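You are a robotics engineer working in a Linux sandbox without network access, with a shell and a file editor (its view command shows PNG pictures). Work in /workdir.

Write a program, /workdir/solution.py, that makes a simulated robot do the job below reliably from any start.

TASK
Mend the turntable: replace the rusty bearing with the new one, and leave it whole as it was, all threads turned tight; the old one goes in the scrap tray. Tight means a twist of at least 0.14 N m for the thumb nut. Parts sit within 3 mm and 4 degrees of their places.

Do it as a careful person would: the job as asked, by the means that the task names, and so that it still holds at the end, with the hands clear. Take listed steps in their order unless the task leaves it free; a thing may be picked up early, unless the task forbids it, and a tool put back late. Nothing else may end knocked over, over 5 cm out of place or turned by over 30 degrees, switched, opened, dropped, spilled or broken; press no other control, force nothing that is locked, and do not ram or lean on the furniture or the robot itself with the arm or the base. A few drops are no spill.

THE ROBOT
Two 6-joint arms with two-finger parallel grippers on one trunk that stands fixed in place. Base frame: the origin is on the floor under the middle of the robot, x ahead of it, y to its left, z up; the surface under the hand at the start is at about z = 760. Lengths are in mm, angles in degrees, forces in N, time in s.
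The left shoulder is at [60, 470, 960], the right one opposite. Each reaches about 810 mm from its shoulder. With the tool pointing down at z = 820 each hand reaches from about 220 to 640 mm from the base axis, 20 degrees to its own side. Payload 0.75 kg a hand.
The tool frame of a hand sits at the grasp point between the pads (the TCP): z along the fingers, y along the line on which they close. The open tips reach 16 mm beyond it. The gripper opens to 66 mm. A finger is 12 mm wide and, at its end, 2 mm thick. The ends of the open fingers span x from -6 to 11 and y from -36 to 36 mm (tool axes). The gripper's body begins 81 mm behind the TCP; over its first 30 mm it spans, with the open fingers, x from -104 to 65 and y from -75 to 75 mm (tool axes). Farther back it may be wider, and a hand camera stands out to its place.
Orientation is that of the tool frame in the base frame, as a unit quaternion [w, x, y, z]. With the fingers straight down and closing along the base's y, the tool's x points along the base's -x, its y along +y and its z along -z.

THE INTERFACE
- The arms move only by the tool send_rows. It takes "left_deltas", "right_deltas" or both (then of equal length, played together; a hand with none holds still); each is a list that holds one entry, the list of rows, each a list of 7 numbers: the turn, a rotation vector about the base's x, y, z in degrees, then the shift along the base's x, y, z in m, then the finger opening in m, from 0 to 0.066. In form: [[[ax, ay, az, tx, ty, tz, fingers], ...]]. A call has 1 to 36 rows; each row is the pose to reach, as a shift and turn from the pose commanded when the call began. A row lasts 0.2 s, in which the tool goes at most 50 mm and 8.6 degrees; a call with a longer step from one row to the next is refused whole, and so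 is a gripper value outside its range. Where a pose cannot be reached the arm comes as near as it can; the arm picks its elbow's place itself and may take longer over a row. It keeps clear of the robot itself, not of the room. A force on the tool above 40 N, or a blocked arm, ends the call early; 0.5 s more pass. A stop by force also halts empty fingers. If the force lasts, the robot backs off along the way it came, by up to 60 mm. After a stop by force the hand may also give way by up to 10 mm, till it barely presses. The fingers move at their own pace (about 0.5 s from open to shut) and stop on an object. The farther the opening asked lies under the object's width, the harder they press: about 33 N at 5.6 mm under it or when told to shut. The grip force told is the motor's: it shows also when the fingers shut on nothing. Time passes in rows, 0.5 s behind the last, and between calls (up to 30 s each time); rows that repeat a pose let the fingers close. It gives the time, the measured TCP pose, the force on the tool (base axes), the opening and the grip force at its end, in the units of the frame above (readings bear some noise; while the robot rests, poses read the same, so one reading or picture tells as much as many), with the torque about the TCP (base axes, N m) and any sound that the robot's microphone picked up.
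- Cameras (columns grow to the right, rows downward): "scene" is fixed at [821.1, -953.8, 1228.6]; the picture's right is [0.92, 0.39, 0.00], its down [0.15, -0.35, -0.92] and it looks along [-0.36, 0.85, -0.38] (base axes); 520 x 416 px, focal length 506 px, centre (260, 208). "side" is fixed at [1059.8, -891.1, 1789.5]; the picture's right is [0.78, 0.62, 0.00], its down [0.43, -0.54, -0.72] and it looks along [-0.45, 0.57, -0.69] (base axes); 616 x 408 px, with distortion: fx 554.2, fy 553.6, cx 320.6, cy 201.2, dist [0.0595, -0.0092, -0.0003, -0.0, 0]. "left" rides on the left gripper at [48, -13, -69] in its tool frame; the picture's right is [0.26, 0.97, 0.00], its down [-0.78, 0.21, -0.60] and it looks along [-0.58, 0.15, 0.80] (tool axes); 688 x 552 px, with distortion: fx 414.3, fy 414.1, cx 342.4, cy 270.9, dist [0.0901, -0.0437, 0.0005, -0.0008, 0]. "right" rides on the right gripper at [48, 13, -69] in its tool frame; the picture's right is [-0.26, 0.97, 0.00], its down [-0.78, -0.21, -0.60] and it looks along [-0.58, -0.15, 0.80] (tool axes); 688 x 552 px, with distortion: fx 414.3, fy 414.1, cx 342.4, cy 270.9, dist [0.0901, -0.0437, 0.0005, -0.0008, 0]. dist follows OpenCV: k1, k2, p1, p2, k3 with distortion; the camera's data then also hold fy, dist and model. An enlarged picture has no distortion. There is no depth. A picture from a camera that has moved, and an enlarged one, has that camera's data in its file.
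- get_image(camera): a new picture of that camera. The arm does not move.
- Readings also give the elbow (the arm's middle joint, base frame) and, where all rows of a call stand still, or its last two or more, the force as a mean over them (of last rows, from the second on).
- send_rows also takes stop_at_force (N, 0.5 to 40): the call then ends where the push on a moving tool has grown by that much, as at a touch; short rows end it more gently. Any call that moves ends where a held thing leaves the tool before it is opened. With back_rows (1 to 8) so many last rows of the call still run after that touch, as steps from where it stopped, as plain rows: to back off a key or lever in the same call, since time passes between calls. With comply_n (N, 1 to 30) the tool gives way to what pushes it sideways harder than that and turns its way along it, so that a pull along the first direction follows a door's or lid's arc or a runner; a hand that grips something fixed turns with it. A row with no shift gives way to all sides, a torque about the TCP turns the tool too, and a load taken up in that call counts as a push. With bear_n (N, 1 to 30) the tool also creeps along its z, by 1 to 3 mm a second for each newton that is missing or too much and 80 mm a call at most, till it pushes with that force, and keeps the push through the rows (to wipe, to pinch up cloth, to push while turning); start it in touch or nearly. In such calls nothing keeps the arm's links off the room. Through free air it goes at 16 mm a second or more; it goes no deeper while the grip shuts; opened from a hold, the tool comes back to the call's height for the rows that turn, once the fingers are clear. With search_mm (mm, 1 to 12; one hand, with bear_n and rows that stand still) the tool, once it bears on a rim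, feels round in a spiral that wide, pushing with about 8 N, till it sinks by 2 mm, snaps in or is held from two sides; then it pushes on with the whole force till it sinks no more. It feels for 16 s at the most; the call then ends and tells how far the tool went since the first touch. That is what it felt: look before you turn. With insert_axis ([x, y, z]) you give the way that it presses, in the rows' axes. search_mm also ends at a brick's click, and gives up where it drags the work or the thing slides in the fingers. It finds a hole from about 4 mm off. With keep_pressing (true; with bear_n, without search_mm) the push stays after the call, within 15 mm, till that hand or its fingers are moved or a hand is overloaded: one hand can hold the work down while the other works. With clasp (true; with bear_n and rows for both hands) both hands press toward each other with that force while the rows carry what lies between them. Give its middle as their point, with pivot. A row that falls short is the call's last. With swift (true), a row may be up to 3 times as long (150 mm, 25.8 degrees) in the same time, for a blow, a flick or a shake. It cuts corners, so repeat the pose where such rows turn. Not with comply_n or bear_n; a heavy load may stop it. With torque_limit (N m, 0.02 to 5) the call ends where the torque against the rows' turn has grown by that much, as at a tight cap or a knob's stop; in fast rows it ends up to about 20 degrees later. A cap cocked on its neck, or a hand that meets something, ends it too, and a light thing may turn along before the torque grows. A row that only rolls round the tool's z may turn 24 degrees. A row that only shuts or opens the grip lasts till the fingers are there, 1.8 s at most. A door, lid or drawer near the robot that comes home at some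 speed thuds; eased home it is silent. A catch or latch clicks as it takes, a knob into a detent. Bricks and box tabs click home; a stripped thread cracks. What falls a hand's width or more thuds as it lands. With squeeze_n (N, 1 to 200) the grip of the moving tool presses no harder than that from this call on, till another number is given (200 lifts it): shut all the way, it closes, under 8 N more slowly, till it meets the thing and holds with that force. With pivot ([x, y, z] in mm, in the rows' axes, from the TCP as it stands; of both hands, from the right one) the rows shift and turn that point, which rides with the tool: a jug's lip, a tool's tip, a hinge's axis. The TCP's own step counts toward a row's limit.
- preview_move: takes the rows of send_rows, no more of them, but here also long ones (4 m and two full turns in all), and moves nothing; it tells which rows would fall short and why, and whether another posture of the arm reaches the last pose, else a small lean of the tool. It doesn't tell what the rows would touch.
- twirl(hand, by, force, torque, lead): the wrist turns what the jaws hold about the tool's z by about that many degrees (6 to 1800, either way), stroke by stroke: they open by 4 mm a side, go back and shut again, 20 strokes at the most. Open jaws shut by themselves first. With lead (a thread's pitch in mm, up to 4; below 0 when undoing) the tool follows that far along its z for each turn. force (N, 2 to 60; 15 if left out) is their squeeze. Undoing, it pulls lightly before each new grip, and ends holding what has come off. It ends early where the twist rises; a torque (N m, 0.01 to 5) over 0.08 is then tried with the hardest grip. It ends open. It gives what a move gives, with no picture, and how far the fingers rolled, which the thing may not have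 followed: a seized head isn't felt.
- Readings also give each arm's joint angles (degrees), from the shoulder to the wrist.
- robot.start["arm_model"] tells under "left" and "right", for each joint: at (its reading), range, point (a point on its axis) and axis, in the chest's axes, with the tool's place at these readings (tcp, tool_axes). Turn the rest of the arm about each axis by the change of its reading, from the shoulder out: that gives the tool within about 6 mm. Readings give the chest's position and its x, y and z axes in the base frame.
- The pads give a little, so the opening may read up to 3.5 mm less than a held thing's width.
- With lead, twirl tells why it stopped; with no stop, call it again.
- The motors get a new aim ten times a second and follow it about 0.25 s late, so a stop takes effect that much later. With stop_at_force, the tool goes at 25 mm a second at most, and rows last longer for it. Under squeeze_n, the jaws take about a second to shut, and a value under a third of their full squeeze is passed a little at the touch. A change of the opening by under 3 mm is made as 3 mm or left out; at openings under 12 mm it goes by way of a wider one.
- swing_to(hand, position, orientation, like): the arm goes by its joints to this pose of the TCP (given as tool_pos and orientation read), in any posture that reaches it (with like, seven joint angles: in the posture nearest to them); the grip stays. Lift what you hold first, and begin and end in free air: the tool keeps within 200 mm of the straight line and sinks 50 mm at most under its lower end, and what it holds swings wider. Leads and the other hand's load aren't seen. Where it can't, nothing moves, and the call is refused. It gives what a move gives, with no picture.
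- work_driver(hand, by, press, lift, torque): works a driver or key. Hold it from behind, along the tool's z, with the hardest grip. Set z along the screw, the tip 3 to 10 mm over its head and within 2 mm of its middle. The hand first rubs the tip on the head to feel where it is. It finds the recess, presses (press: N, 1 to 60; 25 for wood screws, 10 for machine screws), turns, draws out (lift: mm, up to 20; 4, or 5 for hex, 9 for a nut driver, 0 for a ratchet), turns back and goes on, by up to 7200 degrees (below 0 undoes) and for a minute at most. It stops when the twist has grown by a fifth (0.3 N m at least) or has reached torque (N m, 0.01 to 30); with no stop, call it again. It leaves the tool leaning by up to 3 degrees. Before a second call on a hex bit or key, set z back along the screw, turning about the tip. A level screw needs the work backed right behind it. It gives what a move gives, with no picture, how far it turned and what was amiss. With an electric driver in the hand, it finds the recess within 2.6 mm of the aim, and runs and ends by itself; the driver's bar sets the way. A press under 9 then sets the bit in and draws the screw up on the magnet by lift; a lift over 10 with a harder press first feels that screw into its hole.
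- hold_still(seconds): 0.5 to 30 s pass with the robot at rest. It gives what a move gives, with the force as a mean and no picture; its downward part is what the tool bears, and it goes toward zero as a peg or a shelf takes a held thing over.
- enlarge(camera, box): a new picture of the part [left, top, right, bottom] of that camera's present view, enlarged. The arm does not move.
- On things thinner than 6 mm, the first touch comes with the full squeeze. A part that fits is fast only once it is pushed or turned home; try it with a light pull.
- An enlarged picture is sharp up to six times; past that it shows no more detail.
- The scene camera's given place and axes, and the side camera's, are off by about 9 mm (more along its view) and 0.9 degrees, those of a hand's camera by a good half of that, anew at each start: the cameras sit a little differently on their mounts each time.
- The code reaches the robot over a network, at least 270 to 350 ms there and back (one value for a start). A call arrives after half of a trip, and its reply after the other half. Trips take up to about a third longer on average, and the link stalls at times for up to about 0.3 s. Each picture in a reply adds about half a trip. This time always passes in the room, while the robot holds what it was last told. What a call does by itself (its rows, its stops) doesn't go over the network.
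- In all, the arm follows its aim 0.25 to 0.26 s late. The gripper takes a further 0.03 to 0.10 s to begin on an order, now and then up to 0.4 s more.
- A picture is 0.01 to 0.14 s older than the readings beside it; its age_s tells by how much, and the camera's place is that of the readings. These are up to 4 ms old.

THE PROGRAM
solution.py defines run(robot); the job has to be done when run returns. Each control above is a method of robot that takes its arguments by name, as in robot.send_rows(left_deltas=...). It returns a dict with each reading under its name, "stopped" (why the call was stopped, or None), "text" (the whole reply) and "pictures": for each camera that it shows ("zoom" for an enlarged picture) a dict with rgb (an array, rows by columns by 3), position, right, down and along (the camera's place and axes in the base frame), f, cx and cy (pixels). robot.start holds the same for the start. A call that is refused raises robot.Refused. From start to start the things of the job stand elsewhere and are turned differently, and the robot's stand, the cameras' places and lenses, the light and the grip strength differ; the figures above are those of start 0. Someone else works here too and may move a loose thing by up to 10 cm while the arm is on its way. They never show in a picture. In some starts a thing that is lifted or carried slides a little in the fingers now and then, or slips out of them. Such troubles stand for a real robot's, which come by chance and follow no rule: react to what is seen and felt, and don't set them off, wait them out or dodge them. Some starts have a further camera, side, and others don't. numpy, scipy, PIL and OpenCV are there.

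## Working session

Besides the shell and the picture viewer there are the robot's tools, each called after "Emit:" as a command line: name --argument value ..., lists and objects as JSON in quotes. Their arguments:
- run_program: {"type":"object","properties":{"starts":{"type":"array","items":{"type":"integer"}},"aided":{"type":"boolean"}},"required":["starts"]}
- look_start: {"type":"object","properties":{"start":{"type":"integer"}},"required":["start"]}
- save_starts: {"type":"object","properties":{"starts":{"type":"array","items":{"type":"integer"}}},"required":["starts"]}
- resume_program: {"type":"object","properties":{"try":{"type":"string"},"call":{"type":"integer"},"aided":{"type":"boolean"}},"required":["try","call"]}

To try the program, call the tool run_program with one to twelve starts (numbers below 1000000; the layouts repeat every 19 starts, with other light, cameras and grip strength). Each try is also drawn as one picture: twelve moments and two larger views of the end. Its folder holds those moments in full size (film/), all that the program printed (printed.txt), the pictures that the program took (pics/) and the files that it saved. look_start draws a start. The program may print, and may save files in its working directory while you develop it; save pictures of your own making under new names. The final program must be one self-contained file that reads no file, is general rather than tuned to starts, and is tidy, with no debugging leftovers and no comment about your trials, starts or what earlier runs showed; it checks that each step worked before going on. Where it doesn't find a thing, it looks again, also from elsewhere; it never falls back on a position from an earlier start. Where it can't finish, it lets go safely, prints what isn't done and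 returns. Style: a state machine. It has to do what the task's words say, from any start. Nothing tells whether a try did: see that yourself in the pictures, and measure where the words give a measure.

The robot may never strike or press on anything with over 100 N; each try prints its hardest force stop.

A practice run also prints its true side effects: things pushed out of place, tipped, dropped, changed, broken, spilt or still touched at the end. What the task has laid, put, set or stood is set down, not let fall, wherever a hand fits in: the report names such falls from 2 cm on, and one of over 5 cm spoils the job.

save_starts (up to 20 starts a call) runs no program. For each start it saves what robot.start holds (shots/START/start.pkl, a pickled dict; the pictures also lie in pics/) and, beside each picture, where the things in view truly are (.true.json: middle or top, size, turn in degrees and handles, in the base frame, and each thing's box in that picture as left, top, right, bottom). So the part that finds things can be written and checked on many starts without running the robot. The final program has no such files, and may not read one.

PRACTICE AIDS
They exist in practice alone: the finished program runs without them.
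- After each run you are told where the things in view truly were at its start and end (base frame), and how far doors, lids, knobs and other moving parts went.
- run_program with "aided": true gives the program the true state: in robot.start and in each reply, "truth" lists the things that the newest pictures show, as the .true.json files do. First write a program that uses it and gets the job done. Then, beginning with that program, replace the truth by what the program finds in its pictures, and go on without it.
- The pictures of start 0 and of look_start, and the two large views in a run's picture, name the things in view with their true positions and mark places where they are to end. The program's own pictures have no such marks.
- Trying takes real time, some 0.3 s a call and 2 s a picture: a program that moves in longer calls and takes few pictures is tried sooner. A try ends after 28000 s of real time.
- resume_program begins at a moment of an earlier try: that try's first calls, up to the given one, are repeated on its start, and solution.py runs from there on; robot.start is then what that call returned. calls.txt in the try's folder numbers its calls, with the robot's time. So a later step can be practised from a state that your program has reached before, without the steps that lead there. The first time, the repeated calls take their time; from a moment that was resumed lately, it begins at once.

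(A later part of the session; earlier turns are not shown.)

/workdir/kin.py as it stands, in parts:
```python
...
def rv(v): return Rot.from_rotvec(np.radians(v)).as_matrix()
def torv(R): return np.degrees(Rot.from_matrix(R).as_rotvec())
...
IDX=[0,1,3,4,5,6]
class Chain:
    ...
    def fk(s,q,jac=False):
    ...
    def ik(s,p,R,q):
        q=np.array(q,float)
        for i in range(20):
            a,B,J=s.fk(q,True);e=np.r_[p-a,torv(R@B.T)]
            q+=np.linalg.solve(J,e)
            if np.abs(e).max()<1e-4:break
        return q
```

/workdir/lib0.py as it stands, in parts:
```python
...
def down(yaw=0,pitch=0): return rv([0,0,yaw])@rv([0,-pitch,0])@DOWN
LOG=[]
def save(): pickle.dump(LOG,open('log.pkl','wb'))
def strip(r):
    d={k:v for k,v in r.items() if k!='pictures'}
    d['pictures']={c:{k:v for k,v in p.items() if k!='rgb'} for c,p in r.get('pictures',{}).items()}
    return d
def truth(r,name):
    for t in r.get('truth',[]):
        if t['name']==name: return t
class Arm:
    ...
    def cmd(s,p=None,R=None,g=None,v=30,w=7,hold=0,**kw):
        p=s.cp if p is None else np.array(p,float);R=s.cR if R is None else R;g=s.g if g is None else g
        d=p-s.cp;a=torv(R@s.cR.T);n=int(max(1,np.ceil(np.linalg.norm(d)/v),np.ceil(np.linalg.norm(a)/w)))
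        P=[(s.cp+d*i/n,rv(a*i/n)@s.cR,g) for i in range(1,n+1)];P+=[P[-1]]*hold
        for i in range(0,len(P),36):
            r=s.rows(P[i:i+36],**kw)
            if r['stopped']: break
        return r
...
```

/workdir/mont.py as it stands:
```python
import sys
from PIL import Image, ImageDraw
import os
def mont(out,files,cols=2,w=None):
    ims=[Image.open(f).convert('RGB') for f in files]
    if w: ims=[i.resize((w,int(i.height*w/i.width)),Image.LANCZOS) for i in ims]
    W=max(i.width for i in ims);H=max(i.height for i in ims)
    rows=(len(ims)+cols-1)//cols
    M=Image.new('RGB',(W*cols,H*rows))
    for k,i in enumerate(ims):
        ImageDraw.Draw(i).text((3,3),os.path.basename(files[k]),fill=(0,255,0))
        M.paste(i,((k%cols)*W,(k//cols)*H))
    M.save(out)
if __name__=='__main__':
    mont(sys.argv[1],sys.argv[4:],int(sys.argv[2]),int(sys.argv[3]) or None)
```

View /workdir/tmp/a.png

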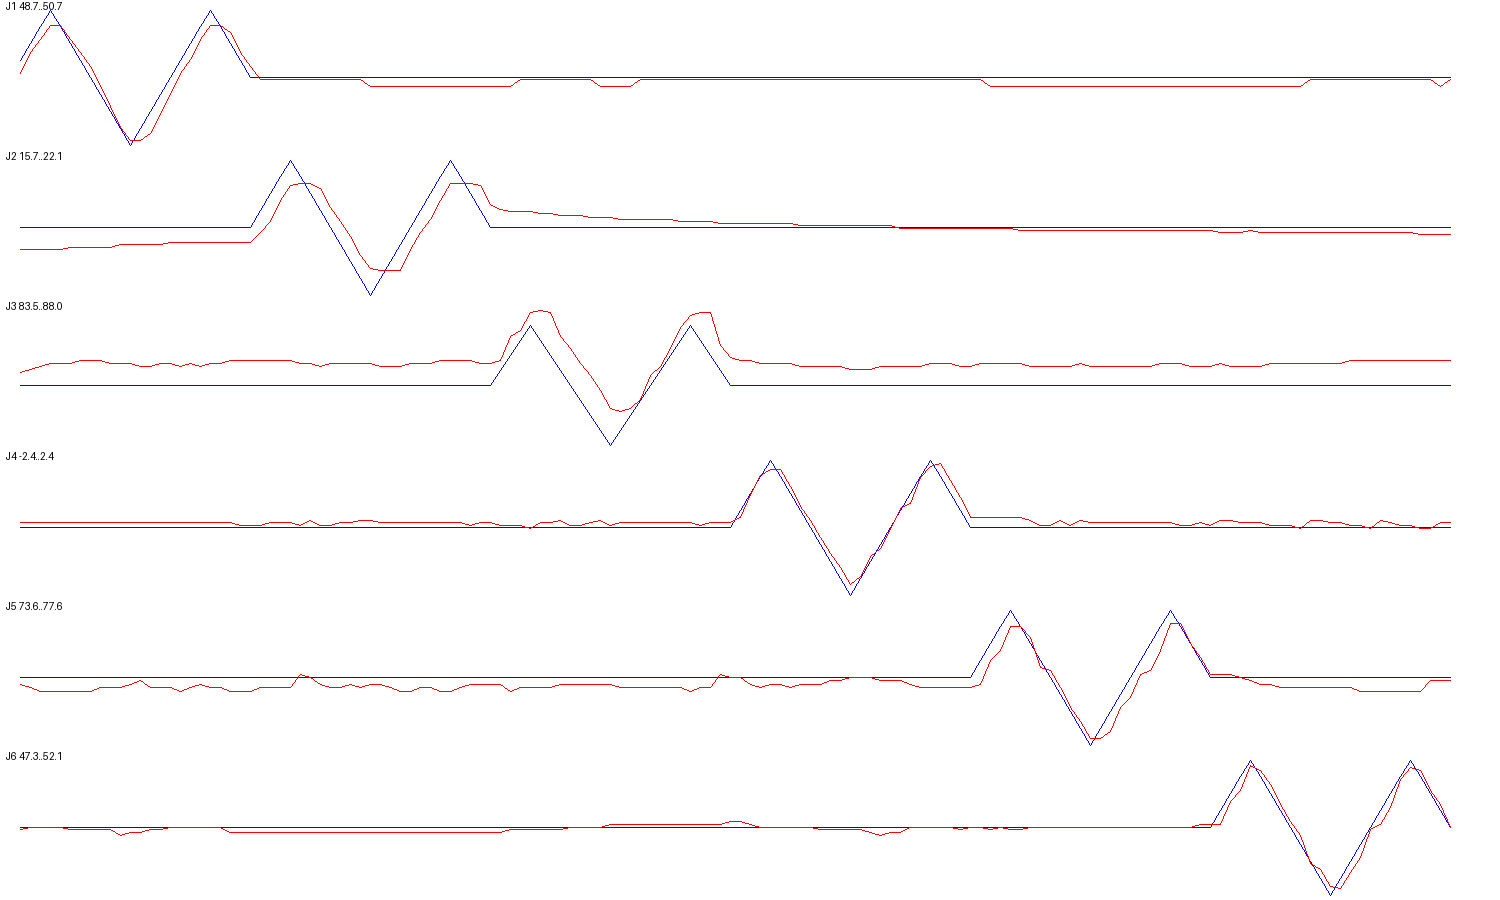

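View /workdir/tmp/b.png

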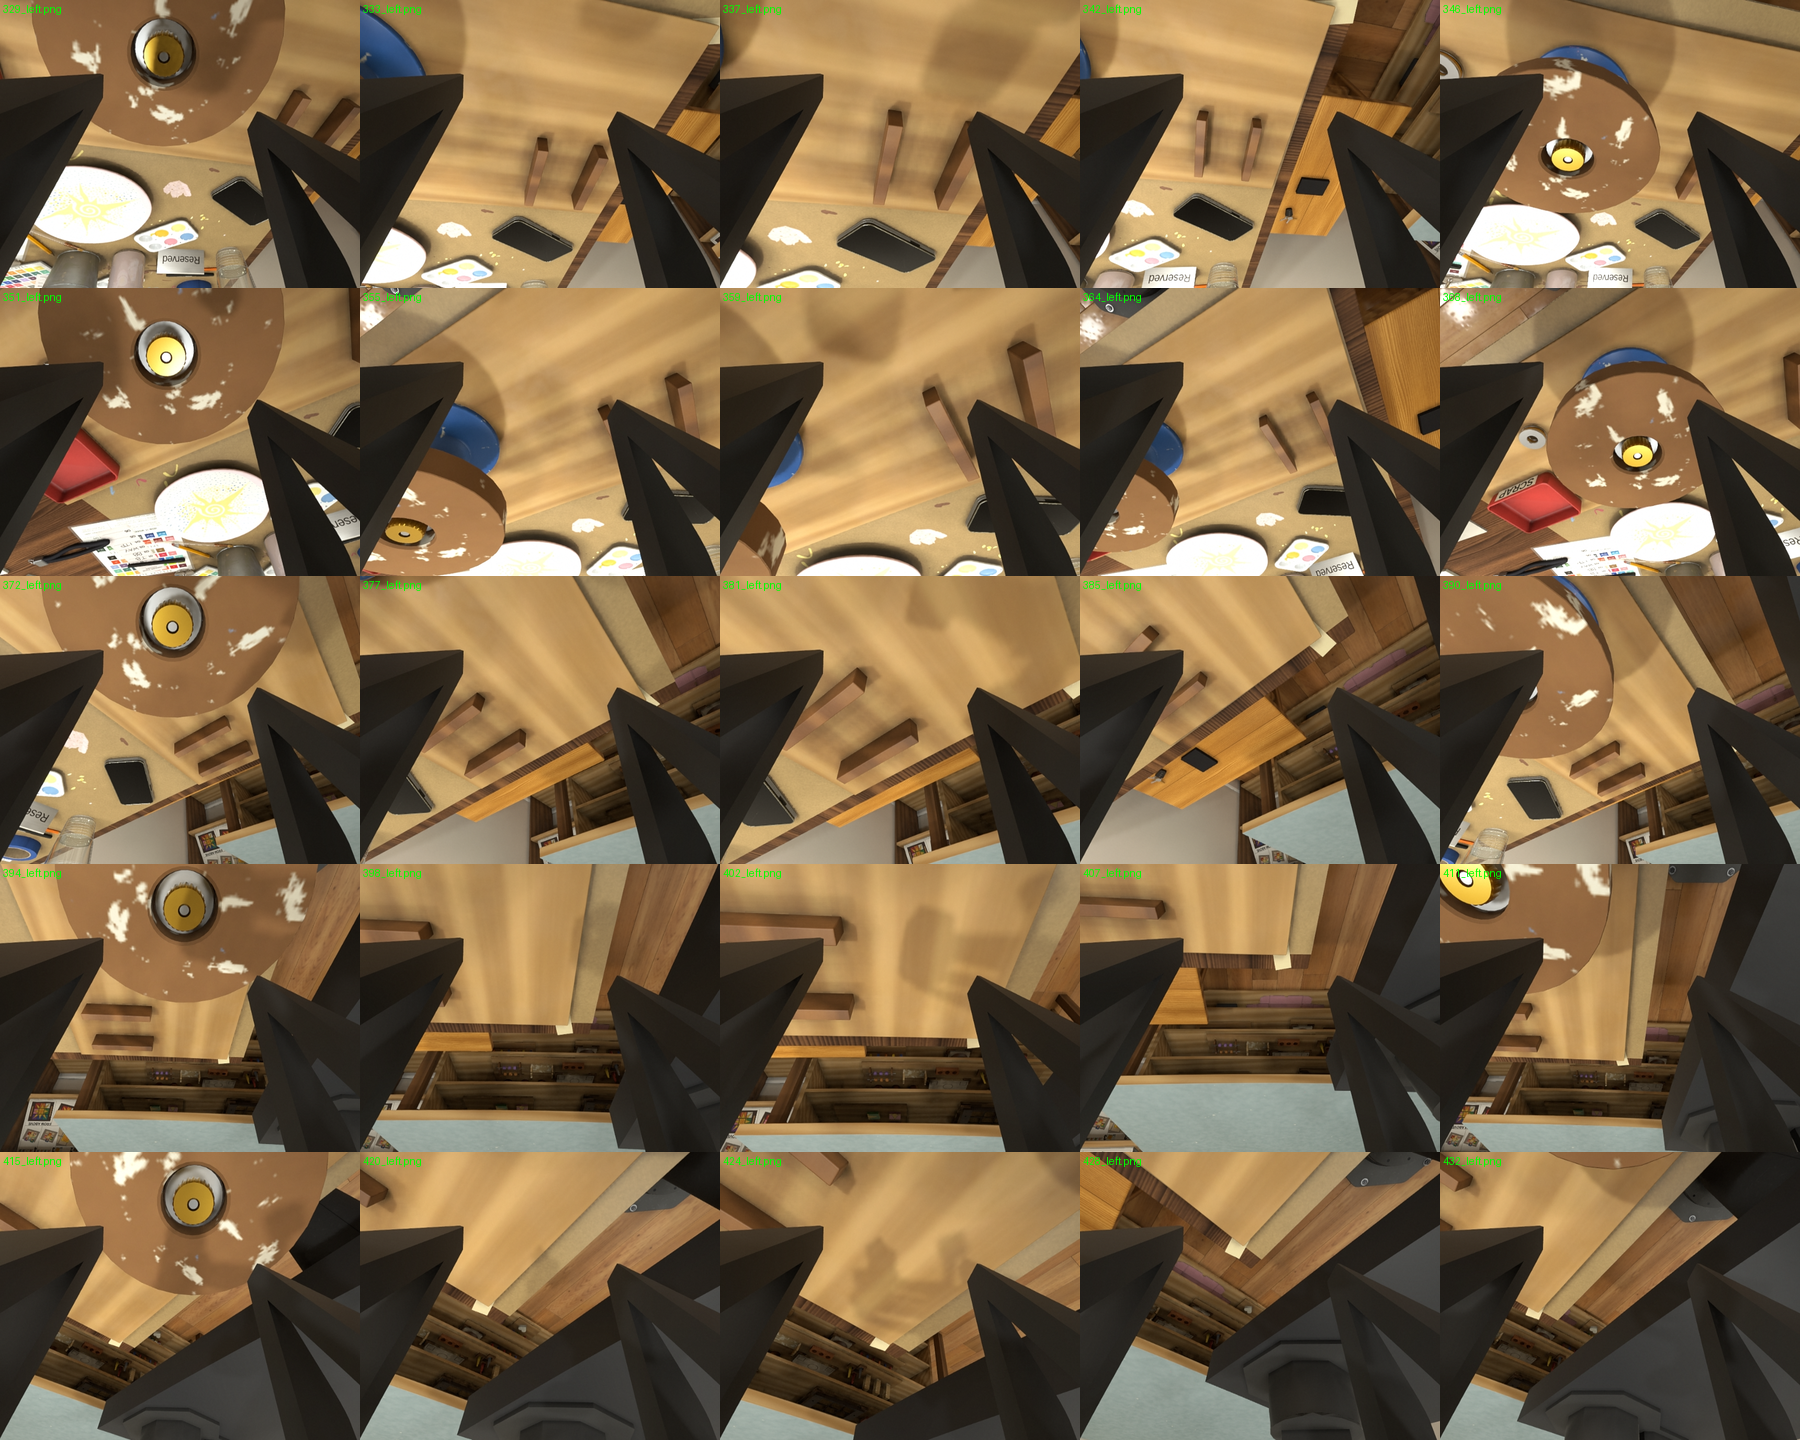

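```bash
cd /workdir
cat > ba.py <<'E'
import numpy as np, cv2, pickle, glob, json, sys
from kin import *
from scipy.optimize import least_squares
from scipy.sparse import lil_matrix, csr_matrix
np.set_printoptions(suppress=True,precision=2,linewidth=200)
def load(run,cam):
    L=pickle.load(open(run+'/log.pkl','rb'))
    P=[e for e in L if e['kind']=='pic']
    F=[f for f in sorted(glob.glob(run+'/pics/*.png'),key=lambda f:int(f.split('/')[-1].split('_')[0])) if '/000_' not in f]
    assert len(P)==len(F)
    out=[]
    for e,f in zip(P,F):
        if e['cam']!=cam: continue
        pic=list(e['r']['pictures'].values())[0];e['pic']=pic;e['file']=f;out.append(e)
    return L,out
def norm_pts(pic,uv):
    K=np.array([[pic['f'],0,pic['cx']],[0,pic.get('fy',pic['f']),pic['cy']],[0,0,1]])
    return cv2.undistortPointsIter(np.array(uv,float).reshape(-1,1,2),K,np.array(pic.get('dist',np.zeros(5)),float),None,None,(3,20,1e-9)).reshape(-1,2)
def camR(pic): return Rot.from_matrix(np.array([pic['right'],pic['down'],pic['along']]).T).as_matrix()
def tracks(E,pairs):
    sift=cv2.SIFT_create(1500,contrastThreshold=0.015,enable_precise_upscale=True);K=[];D=[]
    ims=[cv2.imread(e['file']) for e in E]
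    dark=np.percentile(np.array([i.max(2) for i in ims[-25:]]),90,axis=0)<70
    mask=(cv2.dilate(dark.astype(np.uint8),np.ones((15,15)))==0).astype(np.uint8)
    for e,im in zip(E,ims):
        k,d=sift.detectAndCompute(cv2.cvtColor(im,cv2.COLOR_BGR2GRAY),mask)
        K.append(norm_pts(e['pic'],np.array([p.pt for p in k])+0.5));D.append(d)
    par={}
    def find(a):
        while par.setdefault(a,a)!=a:
            par[a]=par[par[a]];a=par[a]
        return a
    bf=cv2.BFMatcher()
    for i,j in pairs:
        m=[a for a,b in bf.knnMatch(D[i],D[j],k=2) if a.distance<0.7*b.distance]
        if len(m)<12: continue
        a=K[i][[x.queryIdx for x in m]];b=K[j][[x.trainIdx for x in m]]
        Em,inl=cv2.findEssentialMat(a,b,np.eye(3),cv2.RANSAC,0.999,1/414)
        if inl is None or inl.sum()<12: continue
        for x,ok in zip(m,inl.ravel()):
            if ok: par[find((i,x.queryIdx))]=find((j,x.trainIdx))
    T={}
    for a in list(par): T.setdefault(find(a),[]).append(a)
    T=[t for t in T.values() if len(t)>=3 and len({i for i,_ in t})==len(t)]
    return [[(i,K[i][k]) for i,k in t] for t in T]
def bundle(C,R,T,iters=12):
    C0=C.copy();R0=R.copy();C=C.copy();R=R.copy()
    X=[];obs=[]
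    for t in T:
        A=np.zeros((3,3));b=np.zeros(3);ds=[]
        for i,u in t:
            d=R[i]@np.r_[u,1];d/=np.linalg.norm(d);M=np.eye(3)-np.outer(d,d);A+=M;b+=M@C[i];ds.append(d)
        ds=np.array(ds)
        if (ds@ds.T).min()>np.cos(np.radians(6)): continue
        x=np.linalg.solve(A,b)
        if any(((x-C[i])@R[i])[2]<30 for i,u in t) or x[2]<600: continue
        for i,u in t: obs.append((i,len(X),*u))
        X.append(x)
    X=np.array(X);o=np.array(obs);ci=o[:,0].astype(int);pi=o[:,1].astype(int);uv=o[:,2:];n=len(C)
    for it in range(iters):
        d=X[pi]-C[ci];c=np.einsum('ni,nij->nj',d,R[ci]);r=(c[:,:2]/c[:,2:]-uv)*414
        s=max(0.5,20*0.6**it);w=1/(1+(r**2).sum(1)/s**2)
        Jc=np.zeros((len(r),2,3));Jc[:,0,0]=Jc[:,1,1]=414/c[:,2];Jc[:,:,2]=-414*c[:,:2]/c[:,2:]**2
        Jx=np.einsum('nij,nkj->nik',Jc,R[ci]);Jr=np.cross(Jx,d[:,None,:]);Jp=np.concatenate([-Jx,Jr],2)
        U=np.zeros((n,6,6));np.add.at(U,ci,np.einsum('n,nij,nik->njk',w,Jp,Jp));V=np.zeros((len(X),3,3));np.add.at(V,pi,np.einsum('n,nij,nik->njk',w,Jx,Jx));V+=1e-6*np.eye(3)
        gp=np.zeros((n,6));np.add.at(gp,ci,np.einsum('n,nij,ni->nj',w,Jp,r));gx=np.zeros((len(X),3));np.add.at(gx,pi,np.einsum('n,nij,ni->nj',w,Jx,r))
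        pw=np.r_[[1/30**2]*3,[1/0.2**2]*3];U+=np.diag(pw);gp+=pw*np.c_[C-C0,Rot.from_matrix(R@R0.transpose(0,2,1)).as_rotvec()]
        Wb=np.einsum('n,nij,nik->njk',w,Jp,Jx);Vi=np.linalg.inv(V)
        rows=(ci[:,None,None]*6+np.arange(6)[None,:,None]+0*np.arange(3)).ravel();cols=(pi[:,None,None]*3+np.arange(3)+0*np.arange(6)[None,:,None]).ravel()
        W=csr_matrix((Wb.ravel(),(rows,cols)),shape=(6*n,3*len(X)));Y=csr_matrix(((Wb@Vi[pi]).ravel(),(rows,cols)),shape=W.shape)
        from scipy.linalg import block_diag
        S=block_diag(*U)-(Y@W.T).toarray();dp=-np.linalg.solve(S,gp.ravel()-Y@gx.ravel())
        dx=-np.einsum('nij,nj->ni',Vi,gx+(W.T@dp).reshape(-1,3));dp=dp.reshape(-1,6)
        C+=dp[:,:3];R=Rot.from_rotvec(dp[:,3:]).as_matrix()@R;X+=dx
    e=np.linalg.norm(r,axis=1);print('pts',len(X),'obs',len(e),'median',np.median(e))
    return C,R,X,np.bincount(ci,e<1,n),np.bincount(pi,e<1)
if __name__=='__main__':
    run=sys.argv[1];L,E=load(run,'left');n=len(E)
    pairs=[(i,j) for i in range(n-25,n) for j in range(i+1,n)]+[(0,j) for j in range(1,n)]+[(i,i+1) for i in range(1,n-26)]
    T=tracks(E,pairs)
    C=np.array([e['pic']['position'] for e in E]);R=np.array([camR(e['pic']) for e in E])
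    C2,R2,X,cnt,pc=bundle(C,R,T,20);print(cnt)
    pickle.dump((C2,R2,X,cnt,pc),open('tmp/ba.pkl','wb'))
E
time python3 ba.py runs/004_start9
```

```text
pts 423 obs 13136 median 0.12852852363854605
[132.  84.  84.  77.  79.  72.  74.  79.  84.  83.  77.  66.  78.  71.  75.  73.  87.  79.  75.  73.  78.  78.  76.  77.  79.  81.  78.  72.  70.  69.  67.  70.  83.  80.  87.  81.  74.  78.  84.
  85.  85.  83.  79.  77.  70.  69.  74.  76.  79.  76.  70.  71.  58.  75.  67.  67.  83.  79.  83.  81.  79.  86.  85.  79.  84.  88.  82.  76.  79.  72.  69.  83.  79.  78.  81.  71.  81.  78.
  78.  85.  78.  75.  78.  77.  68.  78.  80.  82.  81.  84.  71.  79.  76.  81.  78.  83.  81.  86.  83.  81.  74.  71.  70.  78.  74.  80.  79.  76.  82.  72.  77.  83.  81.  76.  75.  76.  75.
  79.  80.  74.  79.  79.  78.  79.  79.  76.  75.  74.  76.  84.  83.  83.  82.  78.  72.  89.  91.  82.  83.  80.  82.  84.  78.  81.  79. 130.  50.  48.  60. 122.  81.  25.  31.  40. 103. 129.
  37.  31.  22.  96. 108.  20.   8.  18.  17.  85.   8.   5.  19.  10.]
real	0m29.111s
user	0m33.757s
sys	0m1.530s
```

```bash
cd /workdir; cat > an1.py <<'E'
from ba import *
L,E=load('runs/004_start9','left');C,R,X,cnt,pc=pickle.load(open('tmp/ba.pkl','rb'))
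ch=Chain(L[0]['r'],'left');n=len(E)
Cr=np.array([e['pic']['position'] for e in E]);Rr=np.array([camR(e['pic']) for e in E])
# nominal mount
m=np.array([e['R'].T@(c-e['p']) for e,c in zip(E,Cr)]);print(m.mean(0),m.std(0))
Rm=Rot.from_matrix([e['R'].T@r for e,r in zip(E,Rr)]);print(Rm.mean().as_matrix().T,np.degrees((Rm*Rm.mean().inv()).as_rotvec()).std(0))
m=m.mean(0);Rm=Rm.mean().as_matrix()
Q=np.array([ch.ik(c-r@Rm.T@m,r@Rm.T,e['q'][IDX]) for e,c,r in zip(E,Cr,Rr)])
Q2=np.array([e['q'][IDX] for e in E]);print('ik-q',(Q-Q2).mean(0),(Q-Q2).std(0))
def feats(q):
    p,Rt,J=ch.fk(q,True)
    return J[2]*180/np.pi/1000  # lever of the TCP about each joint
G=np.array([feats(q) for q in Q])
def res(x,idx,full=False):
    out=[]
    for i in idx:
        p,Rt=ch.fk(Q[i]+x[:6]+x[19:25]*(G[i]-G[0]));c=p+Rt@(m+x[6:9]);r=Rt@rv(x[9:12])@Rm
        S=rv(x[12:15]);c2=(1+x[18]/100)*S@(C[i]-C[0])+C[0]+x[15:18]
        out.append(np.r_[c2-c,torv(S@R[i]@r.T)*4])
    if full: return np.array(out)/[1,1,1,4,4,4]
    return np.r_[np.ravel(out),x[:6]/10,x[6:9]/20,x[9:12]/2,x[19:25]*kk]
idx=[i for i in list(range(0,145,12))+list(range(145,n)) if cnt[i]>18]
for kk in (100,0.01):
    s=least_squares(res,np.zeros(25),args=(idx,),loss='soft_l1');x=s.x
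    print('off',x[:6],'mount',x[6:12],'gauge',x[12:19],'k',x[19:]);r=res(x,idx,True);print(r.std(0))
print(np.c_[idx,r][12:])
r=res(x,range(145),True)
from PIL import Image,ImageDraw
im=Image.new('RGB',(1500,720),'white');d=ImageDraw.Draw(im)
for j in range(6):
    m_=r[:,j];lo=m_.min();hi=m_.max();Y=lambda v:j*120+115-(v-lo)/(hi-lo)*105
    d.text((5,j*120),f'{j} {lo:.2f}..{hi:.2f}',fill='black');d.line([(20+i*10,Y(v)) for i,v in enumerate(m_)],fill='red')
for j in range(7): d.line([(25+j*240,0),(25+j*240,720)],fill='grey')
im.save('tmp/a.png')
E
python3 an1.py
```

```text
[ 48.93 -12.79 -69.44] [0.34 0.43 0.36]
[[ 0.26  0.97  0.  ]
 [-0.77  0.21 -0.6 ]
 [-0.58  0.15  0.8 ]] [0.06 0.06 0.05]
ik-q [ 0.02 -0.02  0.02 -0.02 -0.02  0.04] [0.04 0.09 0.15 0.04 0.1  0.05]
off [-11.58   0.46   0.19  -2.32   0.93  -2.64] mount [-3.54 -0.58  8.88 -0.58  0.3   0.12] gauge [  2.97  -0.04   8.57  68.11  62.61 -14.31   1.94] k [ 0. -0. -0. -0. -0. -0.]
[6.94 4.18 0.34 0.76 1.24 0.47]
off [-10.87   0.19   0.27  -2.42   1.2   -2.56] mount [-3.7  -0.61  8.93 -0.56  0.31  0.11] gauge [  3.05  -0.09   7.91  63.96  59.65 -12.69   1.78] k [ 0.   -1.1  -0.34 -6.29 -7.24 -0.08]
[6.82 4.17 0.37 0.76 1.2  0.47]
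[[144.    -0.    -0.12  -0.28   0.02  -0.03   0.  ]
 [145.    -0.26   0.36   0.26  -0.04  -0.08   0.03]
 [146.     0.48  -0.35   0.65   0.11   0.16  -0.01]
 [147.    -0.02  -0.4    0.01   0.12   0.07   0.  ]
 [148.     0.35  -0.33  -0.18   0.15   0.15  -0.04]
 [149.     0.11   0.12  -0.11  -0.03  -0.03   0.01]
 [150.    -0.25   0.75   0.34  -0.16  -0.04   0.04]
 [151.     0.46  -0.11  -0.23   0.06   0.08   0.01]
 [152.    -0.17  -0.04   0.26  -0.08   0.06   0.09]
 [153.     0.7   -0.09   0.49   0.06   0.22  -0.01]
 [154.     0.13   0.62   0.18  -0.16   0.    -0.01]
 [155.    -0.25  -0.28   0.48   0.05  -0.02   0.04]
 [156.     0.91  -0.94  -0.22   0.19   0.17   0.03]
 [157.    -0.31   0.23   1.12  -0.26   0.03   0.02]
 [158.   -22.57  23.86   0.84  -4.34  -4.28  -1.35]
 [159.     0.14  -0.15   0.06   0.01   0.03   0.02]
 [160.     0.27  -0.45   0.11   0.09   0.09   0.05]
 [161.     0.57   1.57  -0.1   -0.23   0.24  -0.07]
 [165.     0.63  -0.18  -0.01   0.     0.23   0.07]
 [168.   -32.62   0.17  -0.38  -0.    -5.49  -2.35]]
```

View /workdir/tmp/a.png

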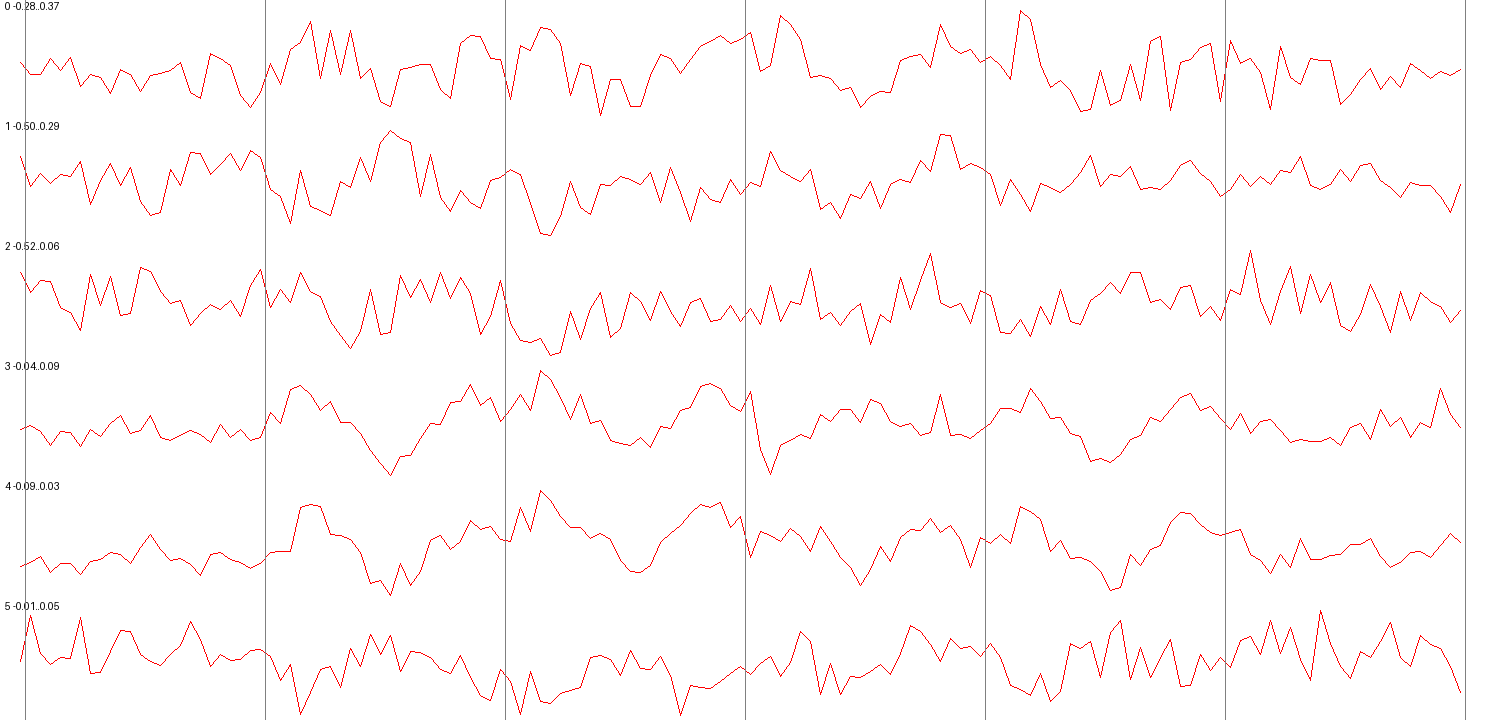

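```bash
cd /workdir
cat > e3.py <<'E'
def run(robot):
    L=Arm(robot,'left');Rr=Arm(robot,'right');C=Chain(robot.start,'left')
    LOG.append(dict(kind='start',r=strip(robot.start)))
    c=np.array(truth(robot.start,'turntable foot')['centre']);c[2]=878
    b=np.array(truth(robot.start,'repair board')['centre'])
    Rr.cmd([250,-170,1080])
    L.cmd([c[0],c[1],970],down(0))
    L.cmd([c[0],c[1],935],down(0))
    for yaw in (-120,-60,0,60,120):
        L.cmd(R=down(yaw),hold=2);L.pic(tag='roll')
    L.cmd([c[0],c[1],970],down(0))
    L.cmd([b[0]-50,b[1]+220,970],down(0))
    L.cmd([b[0]-50,b[1]+220,850],down(0,-25))
    for g in (66,45,25,12):
        L.cmd(g=g,hold=3);L.pic(tag='fing');L.pic(box=[130,130,530,450],tag='fingz')
    L.cmd([b[0]-50,b[1]+220,1000],down(0),66)
    Rr.cmd([b[0]-40,b[1]-150,1000],down(0))
    Rr.cmd([b[0]-40,b[1]-150,900],down(0,-25))
    for g in (66,25):
        Rr.cmd(g=g,hold=3);Rr.pic(tag='fing')
    save()
E
cat lib0.py kin.py e3.py > solution.py
```

```text
(no output)
```

Emit:
run_program --starts '[9,3,13]' --aided true

```text
start 9: the program ran to its end; ended at 55 s after 35 calls; force stops 0; side effects: none; picture: runs/005_start9/film.png
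truly, at the start (base frame, mm): turntable foot middle [367.0, 71.0, 824.0], turned -93.0 degrees; new bearing middle [352.0, -70.0, 776.0], turned -5.0 degrees; turntable plate middle [367.0, 71.0, 843.0], turned -93.0 degrees; wooden bat middle [367.0, 71.0, 867.0], turned -93.0 degrees; thumb nut middle [367.0, 71.0, 872.0], turned -93.0 degrees; whirler scrap top [465.0, -159.0, 774.0], turned -91.0 degrees; scrap tray middle [465.0, -159.0, 783.0], turned -91.0 degrees; repair board middle [409.0, 67.0, 778.0], turned -91.0 degrees; painted plate middle [699.0, -18.0, 771.0], turned -90.0 degrees
truly, at the end (base frame, mm): turntable foot middle [367.0, 71.0, 824.0], turned -93.0 degrees; new bearing middle [352.0, -70.0, 776.0], turned -5.0 degrees; wooden bat middle [367.0, 71.0, 867.0], turned -93.0 degrees; thumb nut middle [367.0, 71.0, 872.0], turned -93.0 degrees; whirler scrap top [465.0, -159.0, 774.0], turned -91.0 degrees; scrap tray middle [465.0, -159.0, 783.0], turned -91.0 degrees; repair board middle [409.0, 67.0, 778.0], turned -91.0 degrees; painted plate middle [699.0, -18.0, 771.0], turned -90.0 degrees; phone middle [659.0, 283.0, 765.0], turned -126.0 degrees; braided cord middle [683.0, -360.0, 766.0]

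start 3: the program ran to its end; ended at 53 s after 35 calls; force stops 0; side effects: none; picture: runs/005_start3/film.png
truly, at the start (base frame, mm): turntable foot middle [356.0, 59.0, 824.0], turned -69.0 degrees; new bearing middle [314.0, -217.0, 776.0], turned -10.0 degrees; turntable plate middle [356.0, 59.0, 843.0], turned -69.0 degrees; wooden bat middle [356.0, 59.0, 867.0], turned -69.0 degrees; thumb nut middle [356.0, 59.0, 872.0], turned -69.0 degrees; rusty bearing middle [356.0, 59.0, 816.0], turned -69.0 degrees; whirler scrap top [412.0, -198.0, 774.0], turned -91.0 degrees; scrap tray middle [412.0, -198.0, 783.0], turned -91.0 degrees; repair board middle [354.0, 28.0, 778.0], turned -91.0 degrees; phone middle [609.0, 233.0, 765.0], turned -126.0 degrees; turntable leaflet middle [351.0, -530.0, 893.0], turned -93.0 degrees; painted plate middle [649.0, -68.0, 771.0], turned -90.0 degrees
truly, at the end (base frame, mm): turntable foot middle [356.0, 59.0, 824.0], turned -69.0 degrees; new bearing middle [314.0, -217.0, 776.0], turned -10.0 degrees; turntable plate middle [356.0, 59.0, 843.0], turned -69.0 degrees; wooden bat middle [356.0, 59.0, 867.0], turned -69.0 degrees; thumb nut middle [356.0, 59.0, 872.0], turned -69.0 degrees; whirler scrap top [412.0, -198.0, 774.0], turned -91.0 degrees; scrap tray middle [412.0, -198.0, 783.0], turned -91.0 degrees; repair board middle [354.0, 28.0, 778.0], turned -91.0 degrees; painted plate middle [649.0, -68.0, 771.0], turned -90.0 degrees; phone middle [609.0, 233.0, 765.0], turned -126.0 degrees; turntable leaflet middle [351.0, -530.0, 893.0], turned -93.0 degrees; braided cord middle [633.0, -410.0, 766.0]

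start 13: the program ran to its end; ended at 55 s after 35 calls; force stops 0; side effects: none; picture: runs/005_start13/film.png
truly, at the start (base frame, mm): turntable foot middle [394.0, 60.0, 824.0], turned -93.0 degrees; new bearing middle [357.0, -68.0, 776.0], turned -37.0 degrees; turntable plate middle [394.0, 60.0, 843.0], turned -93.0 degrees; wooden bat middle [394.0, 60.0, 867.0], turned -93.0 degrees; thumb nut middle [394.0, 60.0, 872.0], turned -93.0 degrees; rusty bearing middle [394.0, 60.0, 816.0], turned -93.0 degrees; whirler scrap top [473.0, -148.0, 774.0], turned -88.0 degrees; scrap tray middle [473.0, -148.0, 783.0], turned -88.0 degrees; repair board middle [407.0, 76.0, 778.0], turned -88.0 degrees; painted plate middle [699.0, -18.0, 771.0], turned -90.0 degrees
truly, at the end (base frame, mm): turntable foot middle [394.0, 60.0, 824.0], turned -93.0 degrees; new bearing middle [357.0, -68.0, 776.0], turned -37.0 degrees; turntable plate middle [394.0, 60.0, 843.0], turned -93.0 degrees; wooden bat middle [394.0, 60.0, 867.0], turned -93.0 degrees; thumb nut middle [394.0, 60.0, 872.0], turned -93.0 degrees; rusty bearing middle [394.0, 60.0, 816.0], turned -93.0 degrees; whirler scrap top [473.0, -148.0, 774.0], turned -88.0 degrees; scrap tray middle [473.0, -148.0, 783.0], turned -88.0 degrees; repair board middle [407.0, 76.0, 778.0], turned -88.0 degrees; painted plate middle [699.0, -18.0, 771.0], turned -90.0 degrees; phone middle [659.0, 283.0, 765.0], turned -126.0 degrees; braided cord middle [683.0, -360.0, 766.0]
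```

```bash
cd /workdir; ls runs/005_start9/pics/*.png | tr '\n' ' '; cat runs/005_start9/pics/*zoom.json | head -c 700; python3 - <<'E'
import glob,cv2,numpy as np
from mont import mont
f=sorted(glob.glob('runs/005_start9/pics/*zoom.png'))
for i,x in enumerate(f):
    im=cv2.imread(x);cv2.imwrite(f'tmp/z{i}.png',(255*(im/255.)**0.55).astype(np.uint8))
g=sorted(glob.glob('runs/005_start9/pics/*left.png'))[-4:]
for i,x in enumerate([g[0],g[2]]):
    im=cv2.imread(x);cv2.imwrite(f'tmp/z{i+4}.png',(255*(im/255.)**0.55).astype(np.uint8))
mont('tmp/a.png',[f'tmp/z{i}.png' for i in (0,1,4,2,3,5)],3)
E
```

```text
runs/005_start9/pics/000_left.png runs/005_start9/pics/000_right.png runs/005_start9/pics/000_scene.png runs/005_start9/pics/000_side.png runs/005_start9/pics/006_left.png runs/005_start9/pics/008_left.png runs/005_start9/pics/011_left.png runs/005_start9/pics/013_left.png runs/005_start9/pics/016_left.png runs/005_start9/pics/023_left.png runs/005_start9/pics/024_zoom.png runs/005_start9/pics/026_left.png runs/005_start9/pics/027_zoom.png runs/005_start9/pics/030_left.png runs/005_start9/pics/031_zoom.png runs/005_start9/pics/033_left.png runs/005_start9/pics/034_zoom.png runs/005_start9/pics/041_right.png runs/005_start9/pics/043_right.png {"position": [341.2, 276.0, 937.2], "right": [-0.2369, 0.9664, 0.1], "down": [0.9533, 0.2113, 0.2161], "along": [0.1876, 0.1464, -0.9713], "f": 718.1, "cx": 364.0, "cy": 242.0, "age_s": 0.049}{"position": [341.5, 276.0, 937.5], "right": [-0.2367, 0.9664, 0.1004], "down": [0.9536, 0.2112, 0.215], "along": [0.1865, 0.1465, -0.9715], "f": 718.1, "cx": 364.0, "cy": 242.0, "age_s": 0.027}{"position": [341.7, 275.7, 937.4], "right": [-0.2371, 0.9662, 0.1003], "down": [0.9535, 0.2117, 0.2145], "along": [0.1861, 0.1465, -0.9716], "f": 718.1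, "cx": 364.0, "cy": 242.0, "age_s": 0.034}{"position": [342.0, 275.6, 937.4], "right": [-0.2373, 0.9662, 0.1001], "down": [0.9535, 0.2119, 0.2145], "along": [0.1
```

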